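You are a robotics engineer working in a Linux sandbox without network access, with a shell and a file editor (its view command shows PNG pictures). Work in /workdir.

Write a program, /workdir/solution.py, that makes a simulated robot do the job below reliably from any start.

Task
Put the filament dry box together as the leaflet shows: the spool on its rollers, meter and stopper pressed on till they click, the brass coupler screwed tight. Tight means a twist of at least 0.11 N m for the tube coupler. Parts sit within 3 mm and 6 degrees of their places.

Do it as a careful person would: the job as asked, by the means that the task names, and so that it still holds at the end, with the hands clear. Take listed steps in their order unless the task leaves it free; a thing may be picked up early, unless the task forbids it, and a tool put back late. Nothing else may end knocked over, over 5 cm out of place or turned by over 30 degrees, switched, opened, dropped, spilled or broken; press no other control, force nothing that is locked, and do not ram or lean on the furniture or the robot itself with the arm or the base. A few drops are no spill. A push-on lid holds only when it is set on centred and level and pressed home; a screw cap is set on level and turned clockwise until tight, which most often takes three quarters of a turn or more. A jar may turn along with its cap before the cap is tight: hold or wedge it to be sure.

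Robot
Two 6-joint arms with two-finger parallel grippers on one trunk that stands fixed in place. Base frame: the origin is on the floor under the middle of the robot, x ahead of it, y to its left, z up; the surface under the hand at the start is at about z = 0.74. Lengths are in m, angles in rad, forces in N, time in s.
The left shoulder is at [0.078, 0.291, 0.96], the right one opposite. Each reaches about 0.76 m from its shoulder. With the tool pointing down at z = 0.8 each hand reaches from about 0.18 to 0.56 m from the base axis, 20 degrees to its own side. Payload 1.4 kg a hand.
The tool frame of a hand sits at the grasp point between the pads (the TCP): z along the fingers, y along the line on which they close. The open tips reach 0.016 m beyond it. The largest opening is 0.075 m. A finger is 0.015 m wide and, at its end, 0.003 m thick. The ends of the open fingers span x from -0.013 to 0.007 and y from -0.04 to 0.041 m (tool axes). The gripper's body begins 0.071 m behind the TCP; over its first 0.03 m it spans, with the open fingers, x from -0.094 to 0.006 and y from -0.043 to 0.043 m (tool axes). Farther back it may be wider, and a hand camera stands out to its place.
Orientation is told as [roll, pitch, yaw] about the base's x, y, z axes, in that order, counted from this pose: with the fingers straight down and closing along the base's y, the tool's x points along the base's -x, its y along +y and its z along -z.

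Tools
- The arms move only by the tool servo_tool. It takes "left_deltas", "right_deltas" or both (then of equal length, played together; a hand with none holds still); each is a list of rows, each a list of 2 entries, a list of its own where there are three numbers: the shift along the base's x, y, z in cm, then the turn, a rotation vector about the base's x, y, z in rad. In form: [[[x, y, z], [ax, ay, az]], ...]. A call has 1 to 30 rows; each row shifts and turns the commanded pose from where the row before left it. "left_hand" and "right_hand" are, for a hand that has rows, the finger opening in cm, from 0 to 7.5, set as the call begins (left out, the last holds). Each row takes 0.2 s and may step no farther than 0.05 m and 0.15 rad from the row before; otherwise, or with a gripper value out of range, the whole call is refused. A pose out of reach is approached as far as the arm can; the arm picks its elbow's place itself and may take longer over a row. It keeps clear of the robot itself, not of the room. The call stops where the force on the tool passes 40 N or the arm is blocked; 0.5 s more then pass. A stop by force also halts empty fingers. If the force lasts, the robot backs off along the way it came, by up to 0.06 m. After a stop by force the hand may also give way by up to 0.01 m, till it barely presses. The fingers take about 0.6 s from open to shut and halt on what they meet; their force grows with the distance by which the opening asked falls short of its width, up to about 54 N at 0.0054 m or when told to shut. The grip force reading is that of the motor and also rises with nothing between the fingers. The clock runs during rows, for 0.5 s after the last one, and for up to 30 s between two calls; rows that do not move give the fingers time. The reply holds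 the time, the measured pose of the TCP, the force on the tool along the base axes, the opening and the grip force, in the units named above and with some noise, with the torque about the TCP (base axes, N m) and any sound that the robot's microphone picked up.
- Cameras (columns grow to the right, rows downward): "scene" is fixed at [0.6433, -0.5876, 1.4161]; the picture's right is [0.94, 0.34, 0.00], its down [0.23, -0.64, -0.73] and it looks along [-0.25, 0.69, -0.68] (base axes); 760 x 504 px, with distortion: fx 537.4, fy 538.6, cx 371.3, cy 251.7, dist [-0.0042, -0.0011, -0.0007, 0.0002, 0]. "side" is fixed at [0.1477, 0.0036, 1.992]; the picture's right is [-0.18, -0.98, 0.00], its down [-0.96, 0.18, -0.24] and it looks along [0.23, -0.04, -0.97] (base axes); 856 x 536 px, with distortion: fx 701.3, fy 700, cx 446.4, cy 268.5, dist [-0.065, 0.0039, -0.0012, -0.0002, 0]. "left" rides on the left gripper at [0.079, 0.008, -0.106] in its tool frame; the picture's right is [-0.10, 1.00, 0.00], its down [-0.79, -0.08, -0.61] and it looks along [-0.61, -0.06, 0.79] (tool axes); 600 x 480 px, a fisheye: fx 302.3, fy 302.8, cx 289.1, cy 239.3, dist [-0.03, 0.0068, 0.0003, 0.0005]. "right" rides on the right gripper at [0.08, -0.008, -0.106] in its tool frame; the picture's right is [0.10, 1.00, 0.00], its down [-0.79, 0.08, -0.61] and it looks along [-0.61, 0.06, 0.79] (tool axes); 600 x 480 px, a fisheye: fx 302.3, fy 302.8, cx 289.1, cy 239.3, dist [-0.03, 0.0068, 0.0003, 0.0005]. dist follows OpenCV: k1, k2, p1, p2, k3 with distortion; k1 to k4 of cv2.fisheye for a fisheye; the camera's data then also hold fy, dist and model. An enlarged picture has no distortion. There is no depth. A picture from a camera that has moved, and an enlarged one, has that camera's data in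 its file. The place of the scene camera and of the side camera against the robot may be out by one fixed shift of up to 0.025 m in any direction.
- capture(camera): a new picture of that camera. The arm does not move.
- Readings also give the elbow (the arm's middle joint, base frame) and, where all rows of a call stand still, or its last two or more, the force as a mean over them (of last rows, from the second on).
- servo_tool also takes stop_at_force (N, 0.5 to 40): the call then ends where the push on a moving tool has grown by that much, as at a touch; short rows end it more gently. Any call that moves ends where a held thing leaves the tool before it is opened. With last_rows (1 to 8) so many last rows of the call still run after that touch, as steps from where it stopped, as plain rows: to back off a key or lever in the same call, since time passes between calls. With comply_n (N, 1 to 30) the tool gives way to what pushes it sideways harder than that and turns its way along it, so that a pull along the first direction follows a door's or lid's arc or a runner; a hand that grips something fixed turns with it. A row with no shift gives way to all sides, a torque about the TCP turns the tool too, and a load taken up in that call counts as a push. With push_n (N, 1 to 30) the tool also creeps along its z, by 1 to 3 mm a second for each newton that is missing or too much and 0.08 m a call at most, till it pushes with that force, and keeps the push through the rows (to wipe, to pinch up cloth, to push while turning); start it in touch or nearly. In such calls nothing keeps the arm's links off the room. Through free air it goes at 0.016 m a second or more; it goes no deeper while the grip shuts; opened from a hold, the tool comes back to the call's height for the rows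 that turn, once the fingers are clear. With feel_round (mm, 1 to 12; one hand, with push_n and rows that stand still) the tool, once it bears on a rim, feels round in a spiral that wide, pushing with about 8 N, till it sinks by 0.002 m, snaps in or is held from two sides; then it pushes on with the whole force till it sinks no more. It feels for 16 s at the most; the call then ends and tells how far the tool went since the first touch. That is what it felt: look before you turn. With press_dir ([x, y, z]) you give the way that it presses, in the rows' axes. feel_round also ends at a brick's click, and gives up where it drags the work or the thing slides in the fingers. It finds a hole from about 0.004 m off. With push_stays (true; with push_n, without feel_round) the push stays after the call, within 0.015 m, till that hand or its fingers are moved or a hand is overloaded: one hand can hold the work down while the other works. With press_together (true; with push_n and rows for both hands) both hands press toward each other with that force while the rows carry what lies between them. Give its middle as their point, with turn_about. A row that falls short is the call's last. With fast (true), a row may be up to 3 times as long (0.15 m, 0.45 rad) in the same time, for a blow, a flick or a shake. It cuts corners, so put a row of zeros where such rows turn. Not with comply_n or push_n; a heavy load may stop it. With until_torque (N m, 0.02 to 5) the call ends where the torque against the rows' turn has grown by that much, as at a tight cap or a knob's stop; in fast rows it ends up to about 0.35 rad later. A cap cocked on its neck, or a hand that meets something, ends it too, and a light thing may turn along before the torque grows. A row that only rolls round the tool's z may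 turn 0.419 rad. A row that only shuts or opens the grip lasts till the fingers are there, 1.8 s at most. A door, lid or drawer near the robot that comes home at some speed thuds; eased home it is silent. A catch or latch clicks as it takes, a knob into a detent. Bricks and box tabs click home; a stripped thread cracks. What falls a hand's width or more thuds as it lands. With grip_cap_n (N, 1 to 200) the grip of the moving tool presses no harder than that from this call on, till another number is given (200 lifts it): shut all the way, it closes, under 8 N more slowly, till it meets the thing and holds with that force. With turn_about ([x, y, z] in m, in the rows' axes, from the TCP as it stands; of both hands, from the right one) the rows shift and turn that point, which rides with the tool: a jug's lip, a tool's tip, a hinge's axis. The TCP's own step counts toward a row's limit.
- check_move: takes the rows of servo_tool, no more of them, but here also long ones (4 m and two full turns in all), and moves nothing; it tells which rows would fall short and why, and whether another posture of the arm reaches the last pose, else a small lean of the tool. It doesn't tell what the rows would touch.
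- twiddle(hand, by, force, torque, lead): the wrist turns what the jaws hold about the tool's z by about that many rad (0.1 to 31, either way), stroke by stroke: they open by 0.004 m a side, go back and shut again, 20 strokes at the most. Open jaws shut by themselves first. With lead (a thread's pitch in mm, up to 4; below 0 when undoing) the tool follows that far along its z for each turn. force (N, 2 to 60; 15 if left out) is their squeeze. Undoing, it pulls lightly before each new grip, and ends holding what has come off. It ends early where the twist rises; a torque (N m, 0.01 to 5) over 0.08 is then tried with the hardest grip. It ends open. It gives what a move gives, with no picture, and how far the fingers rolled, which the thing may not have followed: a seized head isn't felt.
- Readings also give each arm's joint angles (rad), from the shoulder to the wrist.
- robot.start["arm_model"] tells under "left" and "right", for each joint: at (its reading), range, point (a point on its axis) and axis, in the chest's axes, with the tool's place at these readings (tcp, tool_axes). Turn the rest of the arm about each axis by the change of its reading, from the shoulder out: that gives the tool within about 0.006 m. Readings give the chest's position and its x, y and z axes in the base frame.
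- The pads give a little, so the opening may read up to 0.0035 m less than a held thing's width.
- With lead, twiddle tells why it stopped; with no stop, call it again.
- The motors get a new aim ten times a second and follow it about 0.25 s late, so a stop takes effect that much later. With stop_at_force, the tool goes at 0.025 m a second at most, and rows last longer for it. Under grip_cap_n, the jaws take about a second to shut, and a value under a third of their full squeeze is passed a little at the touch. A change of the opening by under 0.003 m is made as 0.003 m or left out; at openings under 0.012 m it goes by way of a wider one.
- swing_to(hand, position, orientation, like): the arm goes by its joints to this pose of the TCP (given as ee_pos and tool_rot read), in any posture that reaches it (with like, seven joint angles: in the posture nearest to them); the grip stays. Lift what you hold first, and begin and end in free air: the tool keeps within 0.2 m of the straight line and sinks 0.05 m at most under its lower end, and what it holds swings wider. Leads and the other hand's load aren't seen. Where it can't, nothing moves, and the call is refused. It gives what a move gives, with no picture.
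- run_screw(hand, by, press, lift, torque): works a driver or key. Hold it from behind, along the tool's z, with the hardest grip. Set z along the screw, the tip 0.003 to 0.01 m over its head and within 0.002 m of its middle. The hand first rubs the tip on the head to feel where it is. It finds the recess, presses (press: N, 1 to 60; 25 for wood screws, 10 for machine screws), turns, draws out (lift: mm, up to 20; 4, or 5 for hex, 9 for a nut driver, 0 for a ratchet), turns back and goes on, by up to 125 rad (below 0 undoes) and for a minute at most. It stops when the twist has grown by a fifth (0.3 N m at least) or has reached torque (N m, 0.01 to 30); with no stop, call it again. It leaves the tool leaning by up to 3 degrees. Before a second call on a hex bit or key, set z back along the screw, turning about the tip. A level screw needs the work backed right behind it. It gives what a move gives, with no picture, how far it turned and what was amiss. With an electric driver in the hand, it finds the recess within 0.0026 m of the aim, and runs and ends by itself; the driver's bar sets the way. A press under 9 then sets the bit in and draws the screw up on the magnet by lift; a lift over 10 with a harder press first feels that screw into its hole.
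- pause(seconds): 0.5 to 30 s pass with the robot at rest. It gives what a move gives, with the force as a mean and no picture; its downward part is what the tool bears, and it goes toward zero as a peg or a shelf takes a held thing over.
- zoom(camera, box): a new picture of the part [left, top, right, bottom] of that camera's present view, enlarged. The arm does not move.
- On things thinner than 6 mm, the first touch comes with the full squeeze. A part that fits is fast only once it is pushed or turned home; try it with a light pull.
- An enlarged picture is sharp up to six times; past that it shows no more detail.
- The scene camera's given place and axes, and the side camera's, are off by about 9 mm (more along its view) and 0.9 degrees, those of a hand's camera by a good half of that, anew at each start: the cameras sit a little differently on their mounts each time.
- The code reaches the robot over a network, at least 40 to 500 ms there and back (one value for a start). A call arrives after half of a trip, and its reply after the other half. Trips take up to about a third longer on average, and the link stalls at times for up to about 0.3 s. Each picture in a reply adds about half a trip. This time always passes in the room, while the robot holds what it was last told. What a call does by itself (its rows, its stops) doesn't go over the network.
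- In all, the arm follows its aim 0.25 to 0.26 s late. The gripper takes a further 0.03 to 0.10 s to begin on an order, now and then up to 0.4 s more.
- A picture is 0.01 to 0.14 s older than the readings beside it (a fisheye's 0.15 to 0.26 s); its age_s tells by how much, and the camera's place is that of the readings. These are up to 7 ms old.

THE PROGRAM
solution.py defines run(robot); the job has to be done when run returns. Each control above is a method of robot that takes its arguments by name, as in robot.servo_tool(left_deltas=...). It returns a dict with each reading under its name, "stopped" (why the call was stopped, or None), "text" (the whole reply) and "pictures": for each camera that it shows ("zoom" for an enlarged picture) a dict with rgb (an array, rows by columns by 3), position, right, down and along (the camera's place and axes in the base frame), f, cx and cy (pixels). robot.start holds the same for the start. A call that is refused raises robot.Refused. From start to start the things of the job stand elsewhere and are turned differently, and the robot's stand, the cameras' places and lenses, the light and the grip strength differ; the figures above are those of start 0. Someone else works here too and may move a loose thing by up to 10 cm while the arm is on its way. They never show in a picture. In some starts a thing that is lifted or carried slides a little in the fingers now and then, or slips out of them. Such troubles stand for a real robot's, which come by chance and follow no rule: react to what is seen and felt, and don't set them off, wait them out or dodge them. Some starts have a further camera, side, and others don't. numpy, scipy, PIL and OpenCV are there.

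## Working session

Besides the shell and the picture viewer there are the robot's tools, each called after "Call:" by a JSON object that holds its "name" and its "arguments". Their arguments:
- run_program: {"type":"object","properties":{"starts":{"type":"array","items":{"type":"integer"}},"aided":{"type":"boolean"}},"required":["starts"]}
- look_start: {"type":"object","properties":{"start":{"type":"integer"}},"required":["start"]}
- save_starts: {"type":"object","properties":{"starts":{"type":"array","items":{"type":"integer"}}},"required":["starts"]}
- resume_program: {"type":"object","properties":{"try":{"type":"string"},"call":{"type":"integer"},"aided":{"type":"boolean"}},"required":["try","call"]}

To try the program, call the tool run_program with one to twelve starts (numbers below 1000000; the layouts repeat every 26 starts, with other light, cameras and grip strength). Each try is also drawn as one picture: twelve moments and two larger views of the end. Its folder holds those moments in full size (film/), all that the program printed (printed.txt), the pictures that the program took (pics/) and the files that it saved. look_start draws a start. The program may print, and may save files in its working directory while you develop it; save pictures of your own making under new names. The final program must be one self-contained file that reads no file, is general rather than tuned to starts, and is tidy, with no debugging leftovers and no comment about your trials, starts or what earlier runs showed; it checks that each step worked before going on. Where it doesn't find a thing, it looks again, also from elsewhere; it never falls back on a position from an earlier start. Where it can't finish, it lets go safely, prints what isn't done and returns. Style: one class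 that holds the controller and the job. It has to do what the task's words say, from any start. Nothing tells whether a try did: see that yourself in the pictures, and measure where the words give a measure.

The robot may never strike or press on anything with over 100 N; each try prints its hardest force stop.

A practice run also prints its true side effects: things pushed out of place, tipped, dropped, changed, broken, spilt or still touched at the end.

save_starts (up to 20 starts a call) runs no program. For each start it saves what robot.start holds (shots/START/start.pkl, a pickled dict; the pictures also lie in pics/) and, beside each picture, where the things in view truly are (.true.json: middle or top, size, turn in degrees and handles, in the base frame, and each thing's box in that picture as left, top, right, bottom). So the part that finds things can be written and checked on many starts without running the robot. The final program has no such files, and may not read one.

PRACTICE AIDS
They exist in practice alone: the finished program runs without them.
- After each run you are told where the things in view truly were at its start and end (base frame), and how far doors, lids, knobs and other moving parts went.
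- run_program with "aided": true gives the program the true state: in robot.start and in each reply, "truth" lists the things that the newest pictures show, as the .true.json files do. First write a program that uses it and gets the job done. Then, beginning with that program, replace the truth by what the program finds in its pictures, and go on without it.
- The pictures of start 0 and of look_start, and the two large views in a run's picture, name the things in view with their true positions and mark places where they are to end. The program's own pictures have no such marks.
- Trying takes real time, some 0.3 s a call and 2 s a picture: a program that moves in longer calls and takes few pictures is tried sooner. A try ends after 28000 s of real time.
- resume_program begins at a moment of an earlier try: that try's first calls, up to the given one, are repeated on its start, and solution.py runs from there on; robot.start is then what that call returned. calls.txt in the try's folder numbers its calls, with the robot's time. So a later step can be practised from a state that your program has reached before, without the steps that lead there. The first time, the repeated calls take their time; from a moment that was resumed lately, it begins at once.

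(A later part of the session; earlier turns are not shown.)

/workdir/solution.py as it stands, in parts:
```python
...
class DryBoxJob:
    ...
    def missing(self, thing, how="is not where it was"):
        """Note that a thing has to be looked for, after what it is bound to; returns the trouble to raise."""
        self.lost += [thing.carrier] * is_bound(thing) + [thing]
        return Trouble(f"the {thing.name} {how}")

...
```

Call:
{"name": "run_program", "arguments": {"starts": [140,141,142,143,144,145,146,147,148,149,150,151], "aided": false}}

```text
start 140: the program crashed; ended at 1683 s after 782 calls; force stops 0; side effects: dry coupler is still touched; picture: runs/047_start140/film.png
truly, at the start (base frame, m): roller base middle [0.487, -0.064, 0.76], turned 120.0 degrees; spool roller middle [0.427, -0.358, 0.754], turned -10.0 degrees; desiccant cartridge middle [0.242, 0.054, 0.772], turned -127.0 degrees; spool roller middle [0.415, -0.236, 0.756], turned -151.0 degrees; desiccant cartridge middle [0.292, -0.149, 0.775], turned -25.0 degrees; sample spool middle [0.49, -0.25, 0.809], turned -90.0 degrees; clear hood middle [0.435, 0.155, 0.829], turned 0.0 degrees; humidity meter middle [0.27, -0.334, 0.754], turned -155.0 degrees; outlet stopper middle [0.245, 0.175, 0.748], turned 94.0 degrees; tube coupler middle [0.458, 0.079, 0.755], turned -166.0 degrees; roller rest middle [0.334, -0.245, 0.752], turned -90.0 degrees; dry box kit board middle [0.41, -0.05, 0.743], turned -90.0 degrees; folded blue t-shirt middle [0.405, 0.395, 0.771], turned -89.0 degrees; folded blue t-shirt middle [0.415, 0.399, 0.75], turned -91.0 degrees; spool cradle middle [0.49, -0.25, 0.753], turned -90.0 degrees; dry box leaflet middle [0.711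, -0.065, 0.873], turned -89.0 degrees
truly, at the end (base frame, m): roller base middle [0.49, -0.058, 0.76], turned 121.0 degrees; spool roller middle [0.509, -0.089, 0.768], turned 121.0 degrees; desiccant cartridge middle [0.45, 0.009, 0.783], turned 121.0 degrees; spool roller middle [0.47, -0.027, 0.768], turned 121.0 degrees; desiccant cartridge middle [0.531, -0.125, 0.783], turned -59.0 degrees; sample spool middle [0.488, -0.059, 0.825], turned 121.0 degrees; clear hood middle [0.49, -0.057, 0.837], turned -59.0 degrees; humidity meter middle [0.458, -0.004, 0.905], turned -59.0 degrees; outlet stopper middle [0.495, -0.108, 0.905], turned -46.0 degrees; tube coupler middle [0.543, -0.114, 0.906], turned -52.0 degrees; dry box leaflet middle [0.711, -0.065, 0.873], turned -89.0 degrees; spool cradle middle [0.49, -0.25, 0.753], turned -90.0 degrees; dry box kit board middle [0.41, -0.05, 0.743], turned -90.0 degrees; roller rest middle [0.334, -0.245, 0.752], turned -90.0 degrees; folded blue t-shirt middle [0.405, 0.395, 0.771], turned -89.0 degrees; folded blue t-shirt middle [0.415, 0.399, 0.75], turned -91.0 degrees
Traceback (most recent call last):
  File "solution.py", line 2319, in run
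    DryBoxJob(robot).run()
    ~~~~~~~~~~~~~~~~~~~~^^
  File "solution.py", line 2310, in run
    self.assemble()
    ~~~~~~~~~~~~~^^
  File "solution.py", line 2287, in assemble
    self.install(thing)
    ~~~~~~~~~~~~^^^^^^^
  File "solution.py", line 2271, in install
    self.advance(thing)
    ~~~~~~~~~~~~^^^^^^^
  File "solution.py", line 2217, in advance
    thing.fast = self.screw(arm)
                 ~~~~~~~~~~^^^^^
  File "solution.py", line 2192, in screw
    self.drive(arm, path, free=False)
    ~~~~~~~~~~^^^^^^^^^^^^^^^^^^^^^^^
  File "solution.py", line 1262, in drive
    self.send(arm, commands[1:] + commands[-1:] * 2, **options)
    ~~~~~~~~~^^^^^^^^^^^^^^^^^^^^^^^^^^^^^^^^^^^^^^^^^^^^^^^^^^
  File "solution.py", line 1219, in send
    raise self.missing(thing, "slipped out of the fingers")
          ~~~~~~~~~~~~^^^^^^^^^^^^^^^^^^^^^^^^^^^^^^^^^^^^^
  File "solution.py", line 1226, in missing
    self.lost += [thing.carrier] * is_bound(thing) + [thing]
                 ~~~~~~~~~~~~~~~~^~~~~~~~~~~~~~~~~
TypeError: can't multiply sequence by non-int of type 'numpy.bool'

start 141: the program ran to its end; ended at 1434 s after 806 calls; force stops 0; side effects: none; picture: runs/047_start141/film.png
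truly, at the start (base frame, m): roller base middle [0.536, 0.006, 0.76], turned -85.0 degrees; spool roller middle [0.469, -0.173, 0.756], turned -164.0 degrees; desiccant cartridge middle [0.335, -0.005, 0.775], turned 146.0 degrees; spool roller middle [0.551, -0.318, 0.75], turned -119.0 degrees; desiccant cartridge middle [0.284, 0.133, 0.751], turned 44.0 degrees; sample spool middle [0.537, -0.189, 0.809], turned -91.0 degrees; clear hood middle [0.492, 0.217, 0.829], turned -1.0 degrees; humidity meter middle [0.301, -0.082, 0.752], turned 133.0 degrees; outlet stopper middle [0.296, -0.18, 0.748], turned -84.0 degrees; tube coupler middle [0.377, 0.293, 0.755], turned -80.0 degrees; roller rest middle [0.381, -0.18, 0.752], turned -91.0 degrees; dry box kit board middle [0.462, 0.013, 0.743], turned -91.0 degrees; spool cradle middle [0.537, -0.189, 0.753], turned -91.0 degrees; folded blue t-shirt middle [0.455, 0.445, 0.771], turned -89.0 degrees; folded blue t-shirt middle [0.465, 0.45, 0.75], turned -91.0 degrees
truly, at the end (base frame, m): roller base middle [0.546, 0.009, 0.76], turned -87.0 degrees; spool roller middle [0.549, -0.028, 0.768], turned -87.0 degrees; desiccant cartridge middle [0.542, 0.087, 0.783], turned -86.0 degrees; spool roller middle [0.545, 0.045, 0.768], turned -87.0 degrees; desiccant cartridge middle [0.55, -0.069, 0.783], turned -87.0 degrees; sample spool middle [0.545, 0.009, 0.825], turned -87.0 degrees; clear hood middle [0.546, 0.009, 0.837], turned 93.0 degrees; humidity meter middle [0.549, -0.053, 0.905], turned 92.0 degrees; outlet stopper middle [0.566, 0.056, 0.905], turned 1.0 degrees; tube coupler middle [0.526, 0.084, 0.906], turned -78.0 degrees; folded blue t-shirt middle [0.455, 0.445, 0.771], turned -89.0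 degrees; folded blue t-shirt middle [0.465, 0.45, 0.75], turned -91.0 degrees; blue t-shirt middle [0.488, -0.499, 0.777], its own corners (two of the hem, then the upper outer ends) [[0.464, -0.528, 0.745], [0.475, -0.469, 0.745], [0.458, -0.41, 0.745], [0.534, -0.545, 0.745]], the middle of its top edge [0.502, -0.472, 0.804], 19% lying open; shirt basket middle [0.48, -0.49, 0.77], turned -90.0 degrees; roller rest middle [0.382, -0.181, 0.752], turned -91.0 degrees
Trying again: the hood was missed by the fingers.
Trying again: the left hand met something.
Trying again: the left hand met something.
Trying again: the left hand met something.
Trying again: the left hand met something.
Trying again: the left hand met something.
Trying again: the left hand met something.
Trying again: the left hand met something.
Trying again: the left hand met something.
Trying again: the left hand met something.
The dry box is put together.

start 142: the program ran to its end; ended at 1155 s after 621 calls; force stops 0; side effects: none; picture: runs/047_start142/film.png
truly, at the start (base frame, m): roller base middle [0.384, -0.154, 0.76], turned -63.0 degrees; spool roller middle [0.33, -0.308, 0.759], turned -91.0 degrees; desiccant cartridge middle [0.55, -0.089, 0.775], turned 145.0 degrees; spool roller middle [0.385, -0.434, 0.753], turned -19.0 degrees; desiccant cartridge middle [0.27, -0.424, 0.775], turned -129.0 degrees; sample spool middle [0.485, -0.345, 0.809], turned -91.0 degrees; clear hood middle [0.438, 0.061, 0.829], turned -1.0 degrees; humidity meter middle [0.252, -0.218, 0.753], turned 82.0 degrees; outlet stopper middle [0.547, -0.201, 0.754], turned -154.0 degrees; tube coupler middle [0.295, -0.011, 0.755], turned 180.0 degrees; roller rest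 middle [0.33, -0.337, 0.752], turned -91.0 degrees; dry box kit board middle [0.409, -0.144, 0.743], turned -91.0 degrees; spool cradle middle [0.485, -0.345, 0.753], turned -91.0 degrees; folded blue t-shirt middle [0.405, 0.295, 0.771], turned -89.0 degrees; folded blue t-shirt middle [0.415, 0.299, 0.75], turned -91.0 degrees; dry box leaflet middle [0.73, -0.208, 0.873], turned -92.0 degrees
truly, at the end (base frame, m): roller base middle [0.382, -0.156, 0.76], turned -64.0 degrees; spool roller middle [0.366, -0.123, 0.768], turned -64.0 degrees; desiccant cartridge middle [0.417, -0.225, 0.783], turned 116.0 degrees; spool roller middle [0.399, -0.188, 0.768], turned 116.0 degrees; desiccant cartridge middle [0.347, -0.086, 0.783], turned -64.0 degrees; sample spool middle [0.383, -0.156, 0.825], turned -64.0 degrees; clear hood middle [0.383, -0.156, 0.837], turned -64.0 degrees; humidity meter middle [0.356, -0.1, 0.905], turned -64.0 degrees; outlet stopper middle [0.383, -0.207, 0.905], turned -53.0 degrees; tube coupler middle [0.43, -0.218, 0.906], turned 151.0 degrees; roller rest middle [0.329, -0.338, 0.752], turned -91.0 degrees; blue t-shirt middle [0.438, -0.649, 0.777], its own corners (two of the hem, then the upper outer ends) [[0.414, -0.678, 0.745], [0.425, -0.619, 0.745], [0.408, -0.56, 0.745], [0.484, -0.695, 0.745]], the middle of its top edge [0.452, -0.622, 0.804], 19% lying open; shirt basket middle [0.43, -0.64, 0.77], turned -90.0 degrees; folded blue t-shirt middle [0.405, 0.295, 0.771], turned -89.0 degrees; folded blue t-shirt middle [0.415, 0.299, 0.75], turned -91.0 degrees; spool cradle middle [0.485, -0.345, 0.753], turned -91.0 degrees
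The dry box is put together.

start 143: the program ran to its end; ended at 1319 s after 642 calls; force stops 0; side effects: none; picture: runs/047_start143/film.png
truly, at the start (base frame, m): roller base middle [0.437, 0.079, 0.76], turned 91.0 degrees; spool roller middle [0.418, -0.252, 0.754], turned -167.0 degrees; desiccant cartridge middle [0.548, 0.09, 0.775], turned 150.0 degrees; spool roller middle [0.287, -0.153, 0.758], turned -83.0 degrees; desiccant cartridge middle [0.295, 0.287, 0.775], turned -148.0 degrees; sample spool middle [0.49, -0.15, 0.809], turned -90.0 degrees; clear hood middle [0.435, 0.255, 0.829], turned 0.0 degrees; humidity meter middle [0.423, -0.092, 0.754], turned -92.0 degrees; outlet stopper middle [0.268, 0.009, 0.754], turned -7.0 degrees; tube coupler middle [0.249, 0.186, 0.752], turned -67.0 degrees; blue t-shirt middle [0.438, -0.449, 0.777], its own corners (two of the hem, then the upper outer ends) [[0.414, -0.478, 0.745], [0.425, -0.419, 0.745], [0.408, -0.36, 0.745], [0.484, -0.495, 0.745]], the middle of its top edge [0.452, -0.422, 0.804], 19% lying open; shirt basket middle [0.43, -0.44, 0.77], turned -90.0 degrees; folded blue t-shirt middle [0.405, 0.495, 0.771], turned -89.0 degrees; folded blue t-shirt middle [0.415, 0.5, 0.75], turned -91.0 degrees; roller rest middle [0.334, -0.145, 0.752], turned -90.0 degrees; dry box kit board middle [0.41, 0.05, 0.743], turned -90.0 degrees
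truly, at the end (base frame, m): roller base middle [0.436, 0.075, 0.76], turned 91.0 degrees; spool roller middle [0.436, 0.112, 0.768], turned -89.0 degrees; desiccant cartridge middle [0.439, -0.003, 0.783], turned 91.0 degrees; spool roller middle [0.438, 0.039, 0.768], turned 91.0 degrees; desiccant cartridge middle [0.435, 0.153, 0.783], turned -89.0 degrees; sample spool middle [0.435, 0.075, 0.825], turned -89.0 degrees; clear hood middle [0.436, 0.075, 0.837], turned 91.0 degrees; humidity meter middle [0.437, 0.013, 0.905], turned 91.0 degrees; outlet stopper middle [0.457, 0.121, 0.905], turned -123.0 degrees; tube coupler middle [0.418, 0.15, 0.906], turned 120.0 degrees; folded blue t-shirt middle [0.405, 0.495, 0.771], turned -89.0 degrees; folded blue t-shirt middle [0.415, 0.5, 0.75], turned -91.0 degrees; blue t-shirt middle [0.438, -0.449, 0.777], its own corners (two of the hem, then the upper outer ends) [[0.414, -0.478, 0.745], [0.425, -0.419, 0.745], [0.408, -0.36, 0.745], [0.484, -0.495, 0.745]], the middle of its top edge [0.452, -0.422, 0.804], 19% lying open; shirt basket middle [0.43, -0.44, 0.77], turned -90.0 degrees; roller rest middle [0.334, -0.146, 0.752], turned -90.0 degrees
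The dry box is put together.

start 144: the program crashed; ended at 1355 s after 787 calls; force stops 0; side effects: dry coupler is still touched; picture: runs/047_start144/film.png
truly, at the start (base frame, m): roller base middle [0.418, 0.008, 0.76], turned -175.0 degrees; spool roller middle [0.307, -0.29, 0.753], turned 6.0 degrees; desiccant cartridge middle [0.273, 0.072, 0.775], turned -26.0 degrees; spool roller middle [0.228, -0.265, 0.755], turned 159.0 degrees; desiccant cartridge middle [0.403, 0.106, 0.775], turned -29.0 degrees; sample spool middle [0.441, -0.197, 0.809], turned -89.0 degrees; clear hood middle [0.393, 0.231, 0.829], turned 10.0 degrees; humidity meter middle [0.199, 0.22, 0.753], turned -8.0 degrees; outlet stopper middle [0.218, 0.02, 0.754], turned 31.0 degrees; tube coupler middle [0.271, 0.125, 0.755], turned 80.0 degrees; dry box kit board middle [0.357, 0.001, 0.743], turned -89.0 degrees; roller rest middle [0.286, -0.194, 0.752], turned -89.0 degrees; folded blue t-shirt middle [0.355, 0.445, 0.771], turned -89.0 degrees; folded blue t-shirt middle [0.365, 0.449, 0.75], turned -91.0 degrees; spool cradle middle [0.441, -0.197, 0.753], turned -89.0 degrees; dry box leaflet middle [0.677, 0.069, 0.873], turned -85.0 degrees
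truly, at the end (base frame, m): roller base middle [0.417, 0.008, 0.76], turned -175.0 degrees; spool roller middle [0.454, 0.011, 0.768], turned -175.0 degrees; desiccant cartridge middle [0.494, 0.013, 0.783], turned -175.0 degrees; spool roller middle [0.381, 0.005, 0.768], turned 5.0 degrees; desiccant cartridge middle [0.339, 0.001, 0.783], turned 5.0 degrees; sample spool middle [0.417, 0.007, 0.825], turned 5.0 degrees; clear hood middle [0.418, 0.008, 0.837], turned 4.0 degrees; humidity meter middle [0.356, 0.003, 0.905], turned 4.0 degrees; outlet stopper middle [0.466, -0.011, 0.905], turned -52.0 degrees; tube coupler middle [0.493, 0.03, 0.908], turned -28.0 degrees; dry box leaflet middle [0.677, 0.069, 0.873], turned -85.0 degrees; dry box kit board middle [0.357, 0.001, 0.743], turned -89.0 degrees; blue t-shirt middle [0.388, -0.499, 0.777], its own corners (two of the hem, then the upper outer ends) [[0.364, -0.528, 0.745], [0.375, -0.469, 0.745], [0.358, -0.41, 0.745], [0.434, -0.545, 0.745]], the middle of its top edge [0.402, -0.472, 0.804], 19% lying open; shirt basket middle [0.38, -0.49, 0.77], turned -90.0 degrees; spool cradle middle [0.442, -0.198, 0.753], turned -89.0 degrees; roller rest middle [0.286, -0.194, 0.752], turned -89.0 degrees
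Trying again: the left arm doesn't reach there.
Trying again: the hood doesn't take the coupler.
Trying again: the left hand met something.
Traceback (most recent call last):
  File "solution.py", line 2319, in run
    DryBoxJob(robot).run()
    ~~~~~~~~~~~~~~~~~~~~^^
  File "solution.py", line 2310, in run
    self.assemble()
    ~~~~~~~~~~~~~^^
  File "solution.py", line 2287, in assemble
    self.install(thing)
    ~~~~~~~~~~~~^^^^^^^
  File "solution.py", line 2271, in install
    self.advance(thing)
    ~~~~~~~~~~~~^^^^^^^
  File "solution.py", line 2208, in advance
    self.grasp(plan)
    ~~~~~~~~~~^^^^^^
  File "solution.py", line 1904, in grasp
    self.clasp(arm, thing, plan.width, plan.grip)
    ~~~~~~~~~~^^^^^^^^^^^^^^^^^^^^^^^^^^^^^^^^^^^
  File "solution.py", line 1916, in clasp
    raise self.missing(thing, "was missed by the fingers")
          ~~~~~~~~~~~~^^^^^^^^^^^^^^^^^^^^^^^^^^^^^^^^^^^^
  File "solution.py", line 1226, in missing
    self.lost += [thing.carrier] * is_bound(thing) + [thing]
                 ~~~~~~~~~~~~~~~~^~~~~~~~~~~~~~~~~
TypeError: can't multiply sequence by non-int of type 'numpy.bool'

start 145: the program ran to its end; ended at 1015 s after 524 calls; force stops 0; side effects: none; picture: runs/047_start145/film.png
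truly, at the start (base frame, m): roller base middle [0.44, 0.0, 0.76], turned -90.0 degrees; spool roller middle [0.441, -0.323, 0.75], turned -63.0 degrees; desiccant cartridge middle [0.534, 0.032, 0.775], turned -9.0 degrees; spool roller middle [0.351, -0.333, 0.75], turned 102.0 degrees; desiccant cartridge middle [0.343, -0.105, 0.775], turned 134.0 degrees; sample spool middle [0.49, -0.2, 0.809], turned -90.0 degrees; clear hood middle [0.478, 0.206, 0.829], turned -6.0 degrees; humidity meter middle [0.246, 0.175, 0.752], turned -99.0 degrees; outlet stopper middle [0.267, 0.098, 0.754], turned 20.0 degrees; tube coupler middle [0.391, 0.294, 0.752], turned -23.0 degrees; roller rest middle [0.334, -0.195, 0.752], turned -90.0 degrees; dry box kit board middle [0.41, 0.0, 0.743], turned -90.0 degrees; spool cradle middle [0.49, -0.2, 0.753], turned -90.0 degrees; folded blue t-shirt middle [0.405, 0.445, 0.771], turned -89.0 degrees; folded blue t-shirt middle [0.415, 0.449, 0.75], turned -91.0 degrees; blue t-shirt middle [0.438, -0.499, 0.777], its own corners (two of the hem, then the upper outer ends) [[0.414, -0.528, 0.745], [0.425, -0.469, 0.745], [0.408, -0.41, 0.745], [0.484, -0.545, 0.745]], the middle of its top edge [0.452, -0.472, 0.804], 19% lying open
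truly, at the end (base frame, m): roller base middle [0.441, 0.0, 0.76], turned -91.0 degrees; spool roller middle [0.441, -0.036, 0.768], turned -91.0 degrees; desiccant cartridge middle [0.442, 0.077, 0.783], turned -91.0 degrees; spool roller middle [0.441, 0.036, 0.768], turned 89.0 degrees; desiccant cartridge middle [0.441, -0.077, 0.783], turned -91.0 degrees; sample spool middle [0.441, 0.0, 0.825], turned -91.0 degrees; clear hood middle [0.441, 0.0, 0.837], turned 89.0 degrees; humidity meter middle [0.44, -0.062, 0.905], turned 89.0 degrees; outlet stopper middle [0.464, 0.045, 0.905], turned 53.0 degrees; tube coupler middle [0.437, 0.321, 0.749], turned 172.0 degrees; folded blue t-shirt middle [0.405, 0.445, 0.771], turned -89.0 degrees; blue t-shirt middle [0.438, -0.499, 0.777], its own corners (two of the hem, then the upper outer ends) [[0.414, -0.528, 0.745], [0.425, -0.469, 0.745], [0.408, -0.41, 0.745], [0.484, -0.545, 0.745]], the middle of its top edge [0.452, -0.472, 0.804], 19% lying open; folded blue t-shirt middle [0.415, 0.449, 0.75], turned -91.0 degrees; shirt basket middle [0.43, -0.49, 0.77], turned -90.0 degrees; roller rest middle [0.334, -0.195, 0.752], turned -90.0 degrees; spool cradle middle [0.49, -0.2, 0.753], turned -90.0 degrees
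Trying again: the coupler is not where it was.
Trying again: the coupler can't be grasped as it seems to lie.
Trying again: the coupler can't be grasped as it seems to lie.
Trying again: the coupler can't be grasped as it seems to lie.
Trying again: the coupler can't be grasped as it seems to lie.
Trying again: the coupler can't be grasped as it seems to lie.
Trying again: the coupler can't be grasped as it seems to lie.
Trying again: the coupler can't be grasped as it seems to lie.
Trying again: the coupler can't be grasped as it seems to lie.
Trying again: the coupler can't be grasped as it seems to lie.
Trying again: the coupler can't be grasped as it seems to lie.
Trying again: the coupler can't be grasped as it seems to lie.
Trying again: the coupler can't be grasped as it seems to lie.
Trying again: the coupler can't be grasped as it seems to lie.
Giving up: the coupler could not be fitted.
Not done: coupler.

start 146: the program ran to its end; ended at 1725 s after 802 calls; force stops 0; side effects: none; picture: runs/047_start146/film.png
truly, at the start (base frame, m): roller base middle [0.475, -0.106, 0.76], turned -89.0 degrees; spool roller middle [0.372, -0.274, 0.759], turned -89.0 degrees; desiccant cartridge middle [0.344, -0.153, 0.775], turned 2.0 degrees; spool roller middle [0.369, -0.411, 0.754], turned 160.0 degrees; desiccant cartridge middle [0.323, -0.009, 0.775], turned 170.0 degrees; sample spool middle [0.561, -0.437, 0.795], turned 13.0 degrees; clear hood middle [0.466, 0.099, 0.829], turned 1.0 degrees; humidity meter middle [0.57, -0.157, 0.754], turned 127.0 degrees; outlet stopper middle [0.606, -0.048, 0.748], turned 92.0 degrees; tube coupler middle [0.297, -0.126, 0.755], turned -143.0 degrees; roller rest middle [0.373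, -0.303, 0.752], turned -89.0 degrees; dry box kit board middle [0.445, -0.107, 0.743], turned -89.0 degrees; spool cradle middle [0.529, -0.305, 0.753], turned -89.0 degrees; folded blue t-shirt middle [0.455, 0.345, 0.771], turned -89.0 degrees; folded blue t-shirt middle [0.465, 0.349, 0.75], turned -91.0 degrees
truly, at the end (base frame, m): roller base middle [0.482, -0.111, 0.76], turned -93.0 degrees; spool roller middle [0.483, -0.074, 0.768], turned -93.0 degrees; desiccant cartridge middle [0.486, -0.032, 0.783], turned -93.0 degrees; spool roller middle [0.48, -0.147, 0.768], turned -93.0 degrees; desiccant cartridge middle [0.479, -0.189, 0.783], turned 86.0 degrees; sample spool middle [0.48, -0.111, 0.825], turned -93.0 degrees; clear hood middle [0.482, -0.111, 0.837], turned -93.0 degrees; humidity meter middle [0.485, -0.049, 0.905], turned -93.0 degrees; outlet stopper middle [0.457, -0.156, 0.905], turned 25.0 degrees; tube coupler middle [0.493, -0.188, 0.906], turned -124.0 degrees; roller rest middle [0.373, -0.304, 0.752], turned -89.0 degrees; folded blue t-shirt middle [0.455, 0.345, 0.771], turned -89.0 degrees; blue t-shirt middle [0.488, -0.602, 0.776], its own corners (two of the hem, then the upper outer ends) [[0.464, -0.63, 0.745], [0.475, -0.572, 0.745], [0.459, -0.512, 0.745], [0.533, -0.648, 0.745]], the middle of its top edge [0.502, -0.576, 0.804], 19% lying open; shirt basket middle [0.48, -0.593, 0.77], turned -91.0 degrees; folded blue t-shirt middle [0.465, 0.349, 0.75], turned -91.0 degrees; spool cradle middle [0.529, -0.306, 0.753], turned -89.0 degrees
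Trying again: the spool is not where it was.
Trying again: the right hand met something.
The dry box is put together.

start 147: the program ran to its end; ended at 1129 s after 626 calls; force stops 0; side effects: none; picture: runs/047_start147/film.png
truly, at the start (base frame, m): roller base middle [0.446, -0.18, 0.76], turned -88.0 degrees; spool roller middle [0.422, -0.343, 0.756], turned 164.0 degrees; desiccant cartridge middle [0.25, -0.247, 0.772], turned -54.0 degrees; spool roller middle [0.376, -0.48, 0.753], turned 15.0 degrees; desiccant cartridge middle [0.538, -0.094, 0.775], turned -155.0 degrees; sample spool middle [0.504, -0.378, 0.809], turned -88.0 degrees; clear hood middle [0.433, 0.025, 0.829], turned 2.0 degrees; humidity meter middle [0.254, 0.059, 0.753], turned -87.0 degrees; outlet stopper middle [0.273, -0.125, 0.754], turned -75.0 degrees; tube coupler middle [0.505, -0.044, 0.755], turned 76.0 degrees; roller rest middle [0.347, -0.378, 0.752], turned -88.0 degrees; blue t-shirt middle [0.438, -0.649, 0.777], its own corners (two of the hem, then the upper outer ends) [[0.414, -0.678, 0.745], [0.425, -0.619, 0.745], [0.408, -0.56, 0.745], [0.484, -0.695, 0.745]], the middle of its top edge [0.452, -0.622, 0.804], 19% lying open; shirt basket middle [0.43, -0.64, 0.77], turned -90.0 degrees; dry box kit board middle [0.416, -0.181, 0.743], turned -88.0 degrees; folded blue t-shirt middle [0.405, 0.295, 0.771], turned -89.0 degrees; folded blue t-shirt middle [0.415, 0.299, 0.75], turned -91.0 degrees
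truly, at the end (base frame, m): roller base middle [0.444, -0.182, 0.76], turned -90.0 degrees; spool roller middle [0.444, -0.218, 0.768], turned -90.0 degrees; desiccant cartridge middle [0.445, -0.26, 0.783], turned -90.0 degrees; spool roller middle [0.445, -0.145, 0.768], turned 90.0 degrees; desiccant cartridge middle [0.444, -0.103, 0.783], turned -90.0 degrees; sample spool middle [0.443, -0.182, 0.825], turned 90.0 degrees; clear hood middle [0.445, -0.183, 0.837], turned -90.0 degrees; humidity meter middle [0.445, -0.121, 0.905], turned -90.0 degrees; outlet stopper middle [0.423, -0.229, 0.905], turned -67.0 degrees; tube coupler middle [0.46, -0.259, 0.906], turned 52.0 degrees; roller rest middle [0.347, -0.379, 0.752], turned -88.0 degrees; blue t-shirt middle [0.438, -0.649, 0.777], its own corners (two of the hem, then the upper outer ends) [[0.414, -0.678, 0.745], [0.425, -0.619, 0.745], [0.408, -0.56, 0.745], [0.484, -0.695, 0.745]], the middle of its top edge [0.452, -0.622, 0.804], 19% lying open; shirt basket middle [0.43, -0.64, 0.77], turned -90.0 degrees; folded blue t-shirt middle [0.405, 0.295, 0.771], turned -89.0 degrees; folded blue t-shirt middle [0.415, 0.299, 0.75], turned -91.0 degrees; spool cradle middle [0.504, -0.378, 0.753], turned -88.0 degrees
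The dry box is put together.

start 148: the program ran to its end; ended at 1249 s after 710 calls; force stops 0; side effects: none; picture: runs/047_start148/film.png
truly, at the start (base frame, m): roller base middle [0.402, 0.027, 0.76], turned 175.0 degrees; spool roller middle [0.351, -0.209, 0.756], turned -4.0 degrees; desiccant cartridge middle [0.261, -0.117, 0.775], turned 136.0 degrees; spool roller middle [0.235, -0.319, 0.754], turned -3.0 degrees; desiccant cartridge middle [0.246, 0.076, 0.775], turned 35.0 degrees; sample spool middle [0.423, -0.366, 0.8], turned 85.0 degrees; clear hood middle [0.376, 0.171, 0.829], turned -2.0 degrees; humidity meter middle [0.221, 0.158, 0.754], turned 165.0 degrees; outlet stopper middle [0.433, 0.237, 0.754], turned -61.0 degrees; tube coupler middle [0.221, 0.231, 0.755], turned 73.0 degrees; dry box kit board middle [0.345, -0.033, 0.743], turned -92.0 degrees; roller rest middle [0.264, -0.226, 0.752], turned -92.0 degrees; folded blue t-shirt middle [0.355, 0.395, 0.771], turned -89.0 degrees; folded blue t-shirt middle [0.365, 0.4, 0.75], turned -91.0 degrees; spool cradle middle [0.42, -0.236, 0.753], turned -92.0 degrees; dry box leaflet middle [0.678, -0.028, 0.873], turned -82.0 degrees
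truly, at the end (base frame, m): roller base middle [0.405, 0.024, 0.76], turned 173.0 degrees; spool roller middle [0.369, 0.029, 0.768], turned -7.0 degrees; desiccant cartridge middle [0.327, 0.034, 0.783], turned -8.0 degrees; spool roller middle [0.441, 0.02, 0.768], turned -7.0 degrees; desiccant cartridge middle [0.482, 0.015, 0.783], turned -8.0 degrees; sample spool middle [0.405, 0.022, 0.825], turned 173.0 degrees; clear hood middle [0.405, 0.024, 0.837], turned -8.0 degrees; humidity meter middle [0.344, 0.032, 0.905], turned -9.0 degrees; outlet stopper middle [0.448, -0.004, 0.905], turned -156.0 degrees; tube coupler middle [0.483, 0.029, 0.906], turned -174.0 degrees; folded blue t-shirt middle [0.355, 0.395, 0.771], turned -89.0 degrees; blue t-shirt middle [0.388, -0.552, 0.776], its own corners (two of the hem, then the upper outer ends) [[0.364, -0.581, 0.745], [0.375, -0.522, 0.745], [0.359, -0.462, 0.745], [0.434, -0.598, 0.745]], the middle of its top edge [0.402, -0.526, 0.804], 19% lying open; folded blue t-shirt middle [0.365, 0.4, 0.75], turned -91.0 degrees; shirt basket middle [0.38, -0.543, 0.77], turned -91.0 degrees; roller rest middle [0.264, -0.227, 0.752], turned -92.0 degrees; spool cradle middle [0.42, -0.236, 0.753], turned -92.0 degrees
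The dry box is put together.

start 149: the program ran to its end; ended at 1245 s after 676 calls; force stops 0; side effects: none; picture: runs/047_start149/film.png
truly, at the start (base frame, m): roller base middle [0.385, -0.014, 0.76], turned -76.0 degrees; spool roller middle [0.284, -0.216, 0.759], turned -90.0 degrees; desiccant cartridge middle [0.5, 0.052, 0.775], turned 99.0 degrees; spool roller middle [0.284, -0.276, 0.759], turned -90.0 degrees; desiccant cartridge middle [0.483, -0.123, 0.775], turned -1.0 degrees; sample spool middle [0.366, -0.37, 0.8], turned -90.0 degrees; clear hood middle [0.385, 0.155, 0.829], turned 0.0 degrees; humidity meter middle [0.205, -0.308, 0.753], turned 30.0 degrees; outlet stopper middle [0.366, 0.233, 0.754], turned -3.0 degrees; tube coupler middle [0.314, 0.242, 0.753], turned 152.0 degrees; dry box kit board middle [0.36, -0.05, 0.743], turned -90.0 degrees; roller rest middle [0.284, -0.245, 0.752], turned -90.0 degrees; spool cradle middle [0.44, -0.25, 0.753], turned -90.0 degrees; folded blue t-shirt middle [0.355, 0.395, 0.771], turned -89.0 degrees; folded blue t-shirt middle [0.365, 0.399, 0.75], turned -91.0 degrees; dry box leaflet middle [0.683, 0.0, 0.873], turned -85.0 degrees
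truly, at the end (base frame, m): roller base middle [0.385, -0.015, 0.76], turned -76.0 degrees; spool roller middle [0.394, -0.05, 0.768], turned -76.0 degrees; desiccant cartridge middle [0.366, 0.061, 0.783], turned 104.0 degrees; spool roller middle [0.377, 0.02, 0.768], turned -76.0 degrees; desiccant cartridge middle [0.404, -0.09, 0.783], turned -76.0 degrees; sample spool middle [0.388, -0.014, 0.825], turned -76.0 degrees; clear hood middle [0.385, -0.015, 0.837], turned 103.0 degrees; humidity meter middle [0.399, -0.075, 0.905], turned 103.0 degrees; outlet stopper middle [0.396, 0.035, 0.905], turned 99.0 degrees; tube coupler middle [0.352, 0.055, 0.906], turned 135.0 degrees; blue t-shirt middle [0.388, -0.554, 0.776], its own corners (two of the hem, then the upper outer ends) [[0.364, -0.583, 0.745], [0.374, -0.524, 0.745], [0.358, -0.465, 0.745], [0.434, -0.599, 0.745]], the middle of its top edge [0.402, -0.527, 0.803], 19% lying open; folded blue t-shirt middle [0.355, 0.395, 0.771], turned -89.0 degrees; shirt basket middle [0.38, -0.545, 0.77], turned -90.0 degrees; folded blue t-shirt middle [0.365, 0.399, 0.75], turned -91.0 degrees; roller rest middle [0.285, -0.247, 0.752], turned -90.0 degrees; spool cradle middle [0.44, -0.25, 0.753], turned -90.0 degrees
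Trying again: the roller 1 slipped out of the fingers.
Trying again: the coupler is not where it was.
The dry box is put together.

start 150: the program ran to its end; ended at 1187 s after 653 calls; force stops 0; side effects: none; picture: runs/047_start150/film.png
truly, at the start (base frame, m): roller base middle [0.48, -0.106, 0.76], turned -92.0 degrees; spool roller middle [0.369, -0.269, 0.759], turned -92.0 degrees; desiccant cartridge middle [0.35, 0.109, 0.775], turned -103.0 degrees; spool roller middle [0.354, -0.333, 0.758], turned 1.0 degrees; desiccant cartridge middle [0.362, -0.065, 0.775], turned 97.0 degrees; sample spool middle [0.511, -0.415, 0.802], turned 126.0 degrees; clear hood middle [0.512, 0.091, 0.829], turned 3.0 degrees; humidity meter middle [0.591, -0.175, 0.754], turned 176.0 degrees; outlet stopper middle [0.282, 0.002, 0.748], turned -91.0 degrees; tube coupler middle [0.323, 0.037, 0.755], turned 88.0 degrees; roller rest middle [0.368, -0.298, 0.752], turned -92.0 degrees; folded blue t-shirt middle [0.455, 0.345, 0.771], turned -89.0 degrees; blue t-shirt middle [0.488, -0.602, 0.776], its own corners (two of the hem, then the upper outer ends) [[0.464, -0.63, 0.745], [0.475, -0.571, 0.745], [0.459, -0.512, 0.745], [0.534, -0.647, 0.745]], the middle of its top edge [0.502, -0.576, 0.804], 19% lying open; dry box kit board middle [0.45, -0.106, 0.743], turned -92.0 degrees; shirt basket middle [0.48, -0.591, 0.77], turned -90.0 degrees; folded blue t-shirt middle [0.465, 0.349, 0.75], turned -91.0 degrees
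truly, at the end (base frame, m): roller base middle [0.482, -0.109, 0.76], turned -93.0 degrees; spool roller middle [0.484, -0.072, 0.768], turned -93.0 degrees; desiccant cartridge middle [0.479, -0.187, 0.783], turned 87.0 degrees; spool roller middle [0.481, -0.145, 0.768], turned -93.0 degrees; desiccant cartridge middle [0.486, -0.031, 0.783], turned 87.0 degrees; sample spool middle [0.481, -0.109, 0.825], turned -93.0 degrees; clear hood middle [0.483, -0.109, 0.837], turned -93.0 degrees; humidity meter middle [0.486, -0.047, 0.905], turned -93.0 degrees; outlet stopper middle [0.458, -0.154, 0.905], turned 156.0 degrees; tube coupler middle [0.495, -0.186, 0.906], turned 136.0 degrees; blue t-shirt middle [0.488, -0.602, 0.776], its own corners (two of the hem, then the upper outer ends) [[0.464, -0.63, 0.745], [0.475, -0.571, 0.745], [0.459, -0.512, 0.745], [0.534, -0.647, 0.745]], the middle of its top edge [0.502, -0.576, 0.804], 19% lying open; roller rest middle [0.367, -0.299, 0.752], turned -92.0 degrees; shirt basket middle [0.48, -0.592, 0.77], turned -90.0 degrees; folded blue t-shirt middle [0.455, 0.345, 0.771], turned -89.0 degrees; folded blue t-shirt middle [0.465, 0.349, 0.75], turned -91.0 degrees; spool cradle middle [0.526, -0.291, 0.753], turned -96.0 degrees
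Trying again: the stopper lies otherwise than it seemed.
The dry box is put together.

start 151: the program ran to its end; ended at 1135 s after 617 calls; force stops 0; side effects: none; picture: runs/047_start151/film.png
truly, at the start (base frame, m): roller base middle [0.44, -0.1, 0.76], turned -90.0 degrees; spool roller middle [0.399, -0.392, 0.753], turned -137.0 degrees; desiccant cartridge middle [0.556, -0.291, 0.775], turned 9.0 degrees; spool roller middle [0.341, -0.395, 0.754], turned -15.0 degrees; desiccant cartridge middle [0.527, -0.128, 0.775], turned 83.0 degrees; sample spool middle [0.49, -0.3, 0.809], turned -90.0 degrees; clear hood middle [0.435, 0.105, 0.829], turned 0.0 degrees; humidity meter middle [0.271, -0.029, 0.754], turned 150.0 degrees; outlet stopper middle [0.246, 0.089, 0.748], turned -123.0 degrees; tube coupler middle [0.457, 0.034, 0.755], turned -18.0 degrees; blue t-shirt middle [0.438, -0.599, 0.777], its own corners (two of the hem, then the upper outer ends) [[0.414, -0.628, 0.745], [0.425, -0.569, 0.745], [0.408, -0.51, 0.745], [0.484, -0.645, 0.745]], the middle of its top edge [0.452, -0.572, 0.804], 19% lying open; shirt basket middle [0.43, -0.59, 0.77], turned -90.0 degrees; roller rest middle [0.334, -0.295, 0.752], turned -90.0 degrees; dry box kit board middle [0.41, -0.1, 0.743], turned -90.0 degrees; folded blue t-shirt middle [0.405, 0.345, 0.771], turned -89.0 degrees; folded blue t-shirt middle [0.415, 0.349, 0.75], turned -91.0 degrees
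truly, at the end (base frame, m): roller base middle [0.44, -0.101, 0.76], turned -91.0 degrees; spool roller middle [0.441, -0.138, 0.768], turned -91.0 degrees; desiccant cartridge middle [0.442, -0.024, 0.783], turned 89.0 degrees; spool roller middle [0.441, -0.065, 0.768], turned -91.0 degrees; desiccant cartridge middle [0.44, -0.179, 0.783], turned 89.0 degrees; sample spool middle [0.443, -0.102, 0.825], turned 89.0 degrees; clear hood middle [0.441, -0.101, 0.837], turned -92.0 degrees; humidity meter middle [0.442, -0.039, 0.905], turned -91.0 degrees; outlet stopper middle [0.417, -0.147, 0.905], turned -161.0 degrees; tube coupler middle [0.454, -0.178, 0.906], turned 91.0 degrees; blue t-shirt middle [0.438, -0.599, 0.777], its own corners (two of the hem, then the upper outer ends) [[0.414, -0.628, 0.745], [0.425, -0.569, 0.745], [0.408, -0.51, 0.745], [0.484, -0.645, 0.745]], the middle of its top edge [0.452, -0.572, 0.804], 19% lying open; shirt basket middle [0.43, -0.59, 0.77], turned -90.0 degrees; folded blue t-shirt middle [0.405, 0.345, 0.771], turned -89.0 degrees; roller rest middle [0.334, -0.295, 0.752], turned -90.0 degrees; folded blue t-shirt middle [0.415, 0.349, 0.75], turned -91.0 degrees; spool cradle middle [0.49, -0.3, 0.753], turned -90.0 degrees
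The dry box is put together.
```

```bash
cd /workdir
cmp solution.py bak/final_045.py; cat src/j_job.py
```

```text
    # ------------------------------------------------------------ the job

    def free_seats(self, thing):
        """The part's carrier, and the poses of those seats on it that no other part has taken."""
        name, seats = SEATS[thing.kind.name]
        carrier = self.things[name]
        taken = [other.pose[:3, 3] for other in self.things.values() if other.kind is thing.kind and other.carrier and other is not thing]
        return carrier, [seat for seat in carrier.pose @ seats if all(length(seat[:3, 3] - place) > 0.02 for place in taken)]

    def misfit(self, thing):
        """How far a part is from the nearest of its free seats: aside, up or down, and turned."""
        poses = np.concatenate([seat @ thing.kind.turns for seat in self.free_seats(thing)[1]])
        centre = thing.kind.shape.centre
        offsets = carry_each(poses, centre[None])[:, 0] - carry(thing.pose, centre)
        angles = length(turn_of(poses @ inverse(thing.pose)))
        if len(thing.kind.turns) >= len(ROUND):
            angles = np.arccos(np.clip(poses[:, :3, 2] @ thing.pose[:3, 2], -1, 1))
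        misfits = np.c_[length(offsets[:, :2]), np.abs(offsets[:, 2]), angles]
        return misfits[(misfits / thing.kind.leeway).max(1).argmin()]

    def is_seated(self, thing):
        """Whether a part seems to be in a seat; one that was so before is given more leeway."""
        return (self.misfit(thing) < thing.kind.leeway * (2 if thing.carrier else 1)).all()

    def judge(self, arm, thing):
        """From a picture of a part and its carrier together: "seated", "amiss" or "unseen"."""
        carrier, view = self.free_seats(thing)[0], self.close_up(arm, thing, 0.045)
        self.track(carrier, view)
        if not self.refit(thing, view):
            return "unseen"
        if thing.name in ("hood", "meter"):
            self.orient(thing, [view])
        if not self.is_seated(thing):
            return "amiss"
        thing.carrier = carrier
        return "seated"

    def inspect(self, parts):
        """Judge some parts from above, from a second place those that don't seem seated, and note what is to be done.

        Where a bound part seems amiss, it is the carrier that is looked for anew.
        """
        carrier, verdicts = self.free_seats(parts[-1])[0], {}
        model = carrier.kind.shape
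        outline = carry(carrier.pose, block(*np.c_[model.low, model.high][:2], (model.high[2],)))
        for arm in self.nearest_first(carrier.pose):
            tops = [[*thing.pose[:2, 3], carry(thing.pose, thing.kind.shape.corners)[:, 2].max() + 0.005] for thing in parts]
            with contextlib.suppress(NoWay):
                self.choose(arm)
                self.vantage(arm, np.r_[tops, outline], np.ones(len(parts) + len(outline)), (0.2, 0.33))
                if self.track(carrier, self.close_up(arm, carrier)):
                    verdicts.update({thing.name: self.judge(arm, thing) for thing in parts})
            parts = [thing for thing in parts if verdicts.get(thing.name) != "seated"]
            if not parts:
                return
        for thing in parts:
            if verdicts.get(thing.name) == "unseen":
                self.lost.append(thing)
            elif not verdicts or is_bound(thing):
                self.lost.append(carrier)
            else:
                unseat(thing)

    def leave(self, arm, thing):
        """Take the hand off a part in its seat, and see how it lies."""
        self.release(arm)
        if self.judge(arm, thing) != "seated":
            self.inspect([thing])

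    def insert(self, arm, carrier, seat):
        """Put the held part into its seat."""
        thing, kind = arm.held, arm.held.kind
        seat = inverse(carrier.pose) @ self.pose_for(arm, [carrier.pose @ seat], "seat")
        self.travel(arm, joints_for(arm, self.over(arm, carrier.pose @ seat, kind.looks[0])))
        for height in kind.looks[1:]:
            self.compare(arm, carrier, seat)
            arm.engaged = True
            self.glide(arm, self.over(arm, carrier.pose @ seat, height), 0.007)
        aim = seat
        for misses in range(5):
            self.dip(arm, carrier, aim)
            self.lower(arm, carrier.pose @ aim)
            self.compare(arm, carrier, seat)
            if self.entered(thing):
                return
            if misses:
                aim = inverse(carrier.pose) @ shift(self.error_of_sight(arm, carrier.pose @ seat)) @ carrier.pose @ seat
            self.glide(arm, self.over(arm, carrier.pose @ aim, kind.looks[-1] + 0.003), 0.006)
        raise self.missing(carrier, f"doesn't take the {thing.name}")

    def error_of_sight(self, arm, seat):
        """How far along the line of sight a part is misjudged that rests on its seat's rim, by the height that it seems to have."""
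        ray = unit(arm.held.pose[:3, 3] - (true_tool(arm) @ arm.mount)[:3, 3])
        return ray * np.clip((self.height_over(arm, seat) - arm.held.kind.rim) * ray[2] / (ray[2] ** 2 + 0.05), -3.5 * MM, 3.5 * MM)

    def entered(self, thing):
        """Whether a held part is so far in its seat that it can't miss it."""
        return (self.misfit(thing) < np.maximum(thing.kind.leeway, [5 * MM, min(0.6 * thing.kind.rim, 6.5 * MM), 10 * DEG])).all()

    def best_poke(self, thing):
        """The arm and the pose of the shut hand, from a part's top, in which pressing on it bends the arm least."""
        tools, options = shift(top_of(thing)) @ POKES, []
        for arm in self.arms:
            costs = self.effort(arm, tools, np.zeros(len(tools)), self.obstacles(thing), 0.005)
            for k in np.flatnonzero(np.isfinite(costs)):
                joints = joints_for(arm, tools[k])
                aim = joints + self.give(arm, joints, TIPS, -Z * PRESSING[-1])
                cost = costs[k] + 40 * length(between(tools[k], true_tool(arm, aim))[:3]) + 20 * max(0, 0.05 - joint_room(aim))
                options.append(Record(arm=arm, poke=POKES[k], cost=cost))
        if not options:
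            raise NoWay(f"no hand gets at the {thing.name} to press it")
        return cheapest(options)

    def press(self, thing):
        """Press a seated part home with the shut fingertips."""
        best = self.best_poke(thing)
        arm = best.arm
        self.choose(arm)
        self.travel(arm, joints_for(arm, shift(top_of(thing)) @ best.poke @ shift(-Z * STANDOFF)), 0)
        if self.judge(arm, thing) != "seated":
            return self.inspect([thing])
        arm.engaged, touch = True, shift(top_of(thing)) @ best.poke
        self.glide(arm, shift(Z * 0.007) @ touch, 0.008)
        self.settle(arm, shift(Z * 0.006) @ touch, TIPS, (1.2 * MM, 2.5 * MM, 0.05), 4)
        self.glide(arm, shift(-Z * 0.002) @ touch, 0.003, fine=True, free=False)
        self.bear_down(arm)
        thing.fast = "snap" in self.heard
        arm.mishaps += [arm.joints] * (not thing.fast)
        self.leave(arm, thing)

    def stroke(self, arm):
        """The tool's poses, step by step, that turn the held coupler clockwise as far as there is room, also to draw back."""
        axis = shift(arm.held.pose[:3, 3])
        tools = axis @ spins(Z, -np.arange(0, 4, SCREW_STEP)) @ inverse(axis) @ true_tool(arm)
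        path, drawn_back = joints_for(arm, np.array([tools, tools @ shift(-Z * 0.8 * STANDOFF)]))
        free = np.minimum(joint_room(path), joint_room(drawn_back))[1:] > 0.02
        free &= np.abs(np.diff(path, axis=0)).max(1) < 2.5 * SCREW_STEP
        free[free] = arm_clearance(arm, path[1:][free], hand_balls(arm.width + SPARE / 2), self.obstacles()) > -0.003
        return tools[1:1 + np.append(free, False).argmin()]

    def screw(self, arm):
        """Turn the held coupler, bearing on it lightly, till it resists or the wrist is at its end; returns whether it is tight.

        It goes step by step where the twist is not known to be low, so that the box isn't turned along.
        An arm can bind in a long stroke, so the coupler counts as tight only if it resists a fresh grip at once.
        """
        thing, arm.load, twists = arm.held, -BEARING, []
        self.grip(arm, 0, grip_cap_n=HARD)
        tools, done, sunk = self.stroke(arm), 0, 0.0
        while done < len(tools):
            before, steps = true_tool(arm), 1 if done < 4 or max(twists[-2:]) > RISING else 5
            sunk = min(sunk, before[2, 3] - tools[0, 2, 3])
            path = joints_for(arm, shift(Z * sunk) @ tools[done:done + steps])
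            if joint_room(path).min() < 0:
                break
            self.drive(arm, path, free=False)
            done += steps
            thing.turned -= between(before, true_tool(arm))[5] / (2 * np.pi)
            twists.append(arm.torque[2])
            if any(len(twists) >= running and min(twists[-running:]) > twist for twist, running in RESISTING):
                return done <= AT_ONCE
        return False

    def advance(self, thing):
        """Make the next move toward a part's being home."""
        if thing.carrier and thing.name in PRESSED:
            return self.press(thing)
        if thing.name in FASTENED and abs(thing.pose[2, 2]) < 0.7:
            self.study(thing)
        plan, self.heard = self.plan(thing), ""
        arm = plan.arm
        self.grasp(plan)
        if plan.carrier is self.board:
            self.lift(arm)
            return self.put_aside(arm, self.pose_for(arm, [self.board.pose @ plan.seat], "take"))
        if thing.carrier is None:
            self.lift(arm)
            self.insert(arm, plan.carrier, plan.seat)
        if thing.name == "coupler":
            thing.carrier = plan.carrier
            thing.fast = self.screw(arm)
        self.leave(arm, thing)
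        if thing.turned > MOST_TURNS and not thing.fast:
            unseat(thing)

    def free_hands(self):
        """Let go of a part that is in its seat; put any other aside, or else back where it was taken."""
        for arm in self.arms:
            thing = arm.held
            if thing is None:
                if arm.engaged:
                    self.release(arm)
            elif thing.carrier or self.entered(thing):
                self.leave(arm, thing)
            else:
                if arm.engaged:
                    self.lift(arm)
                with contextlib.suppress(NoWay):
                    self.put_aside(arm, self.pose_for(arm, self.places_aside(thing), "take"))
                if arm.held is not None:
                    self.put_aside(arm, self.grounded(thing, arm.origin @ arm.grasp))

    def clear_up(self):
        """Get the hands free and find what is lost."""
        self.free_hands()
        for name in dict.fromkeys(thing.name for thing in self.lost):
            thing = self.things[name]
            self.find(thing)
            self.lost = [other for other in self.lost if other is not thing]
            if name in PARTS and (self.misfit(thing)[:2] < 0.015).all():
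                self.inspect([thing])
            else:
                unseat(thing)

    @contextlib.contextmanager
    def trying(self):
        """Go on after a trouble or a reckoning that has no result, and remember the postures in which the hands had it."""
        try:
            yield
        except (Trouble, ValueError) as trouble:
            print(f"Trying again: {trouble}.")
            for arm in self.arms:
                arm.mishaps += [arm.joints] * arm.engaged

    def install(self, thing):
        """Work on a part till it is home; a stroke that gets the coupler on doesn't count as an attempt."""
        attempts = 0
        while self.lost or not is_home(thing):
            if attempts == ATTEMPTS:
                raise Trouble(f"the {thing.name} could not be fitted")
            turned = thing.turned
            with self.trying():
                self.clear_up()
                if not self.lost and not is_home(thing):
                    self.advance(thing)
            attempts += thing.turned < turned + 0.04

    def assemble(self):
        """Find the kit and take the leaflet's steps in their order, checking the parts of each before they are covered."""
        for _ in range(3):
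            with self.trying():
                self.free_hands()
                self.survey()
                break
        else:
            raise Trouble("the kit was not found")
        for names in STEPS:
            parts = [self.things[name] for name in names]
            for _ in range(4):
                for thing in parts:
                    self.install(thing)
                with self.trying():
                    self.free_hands()
                    self.inspect(parts)
                    if not self.lost and all(map(is_home, parts)):
                        break
            else:
                raise Trouble("a part doesn't stay in its seat")

    def withdraw(self):
        """Leave nothing in the hands, and take them clear."""
        with contextlib.suppress(Trouble):
            self.free_hands()
        for arm in self.arms:
            with contextlib.suppress(Trouble):
                if arm.held is not None:
                    self.lower(arm, shift(Z * (TABLE - arm.held.pose[2, 3])) @ arm.held.pose)
                    self.release(arm)
            with contextlib.suppress(Trouble):
                self.park(arm)

    def run(self):
        try:
            self.assemble()
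        except Trouble as trouble:
            print(f"Giving up: {trouble}.")
        self.withdraw()
        undone = [name for name in PARTS if name not in self.things or not is_home(self.things[name])]
        print("Not done: " + ", ".join(undone) + "." if undone else "The dry box is put together.")


def run(robot):
    DryBoxJob(robot).run()
```

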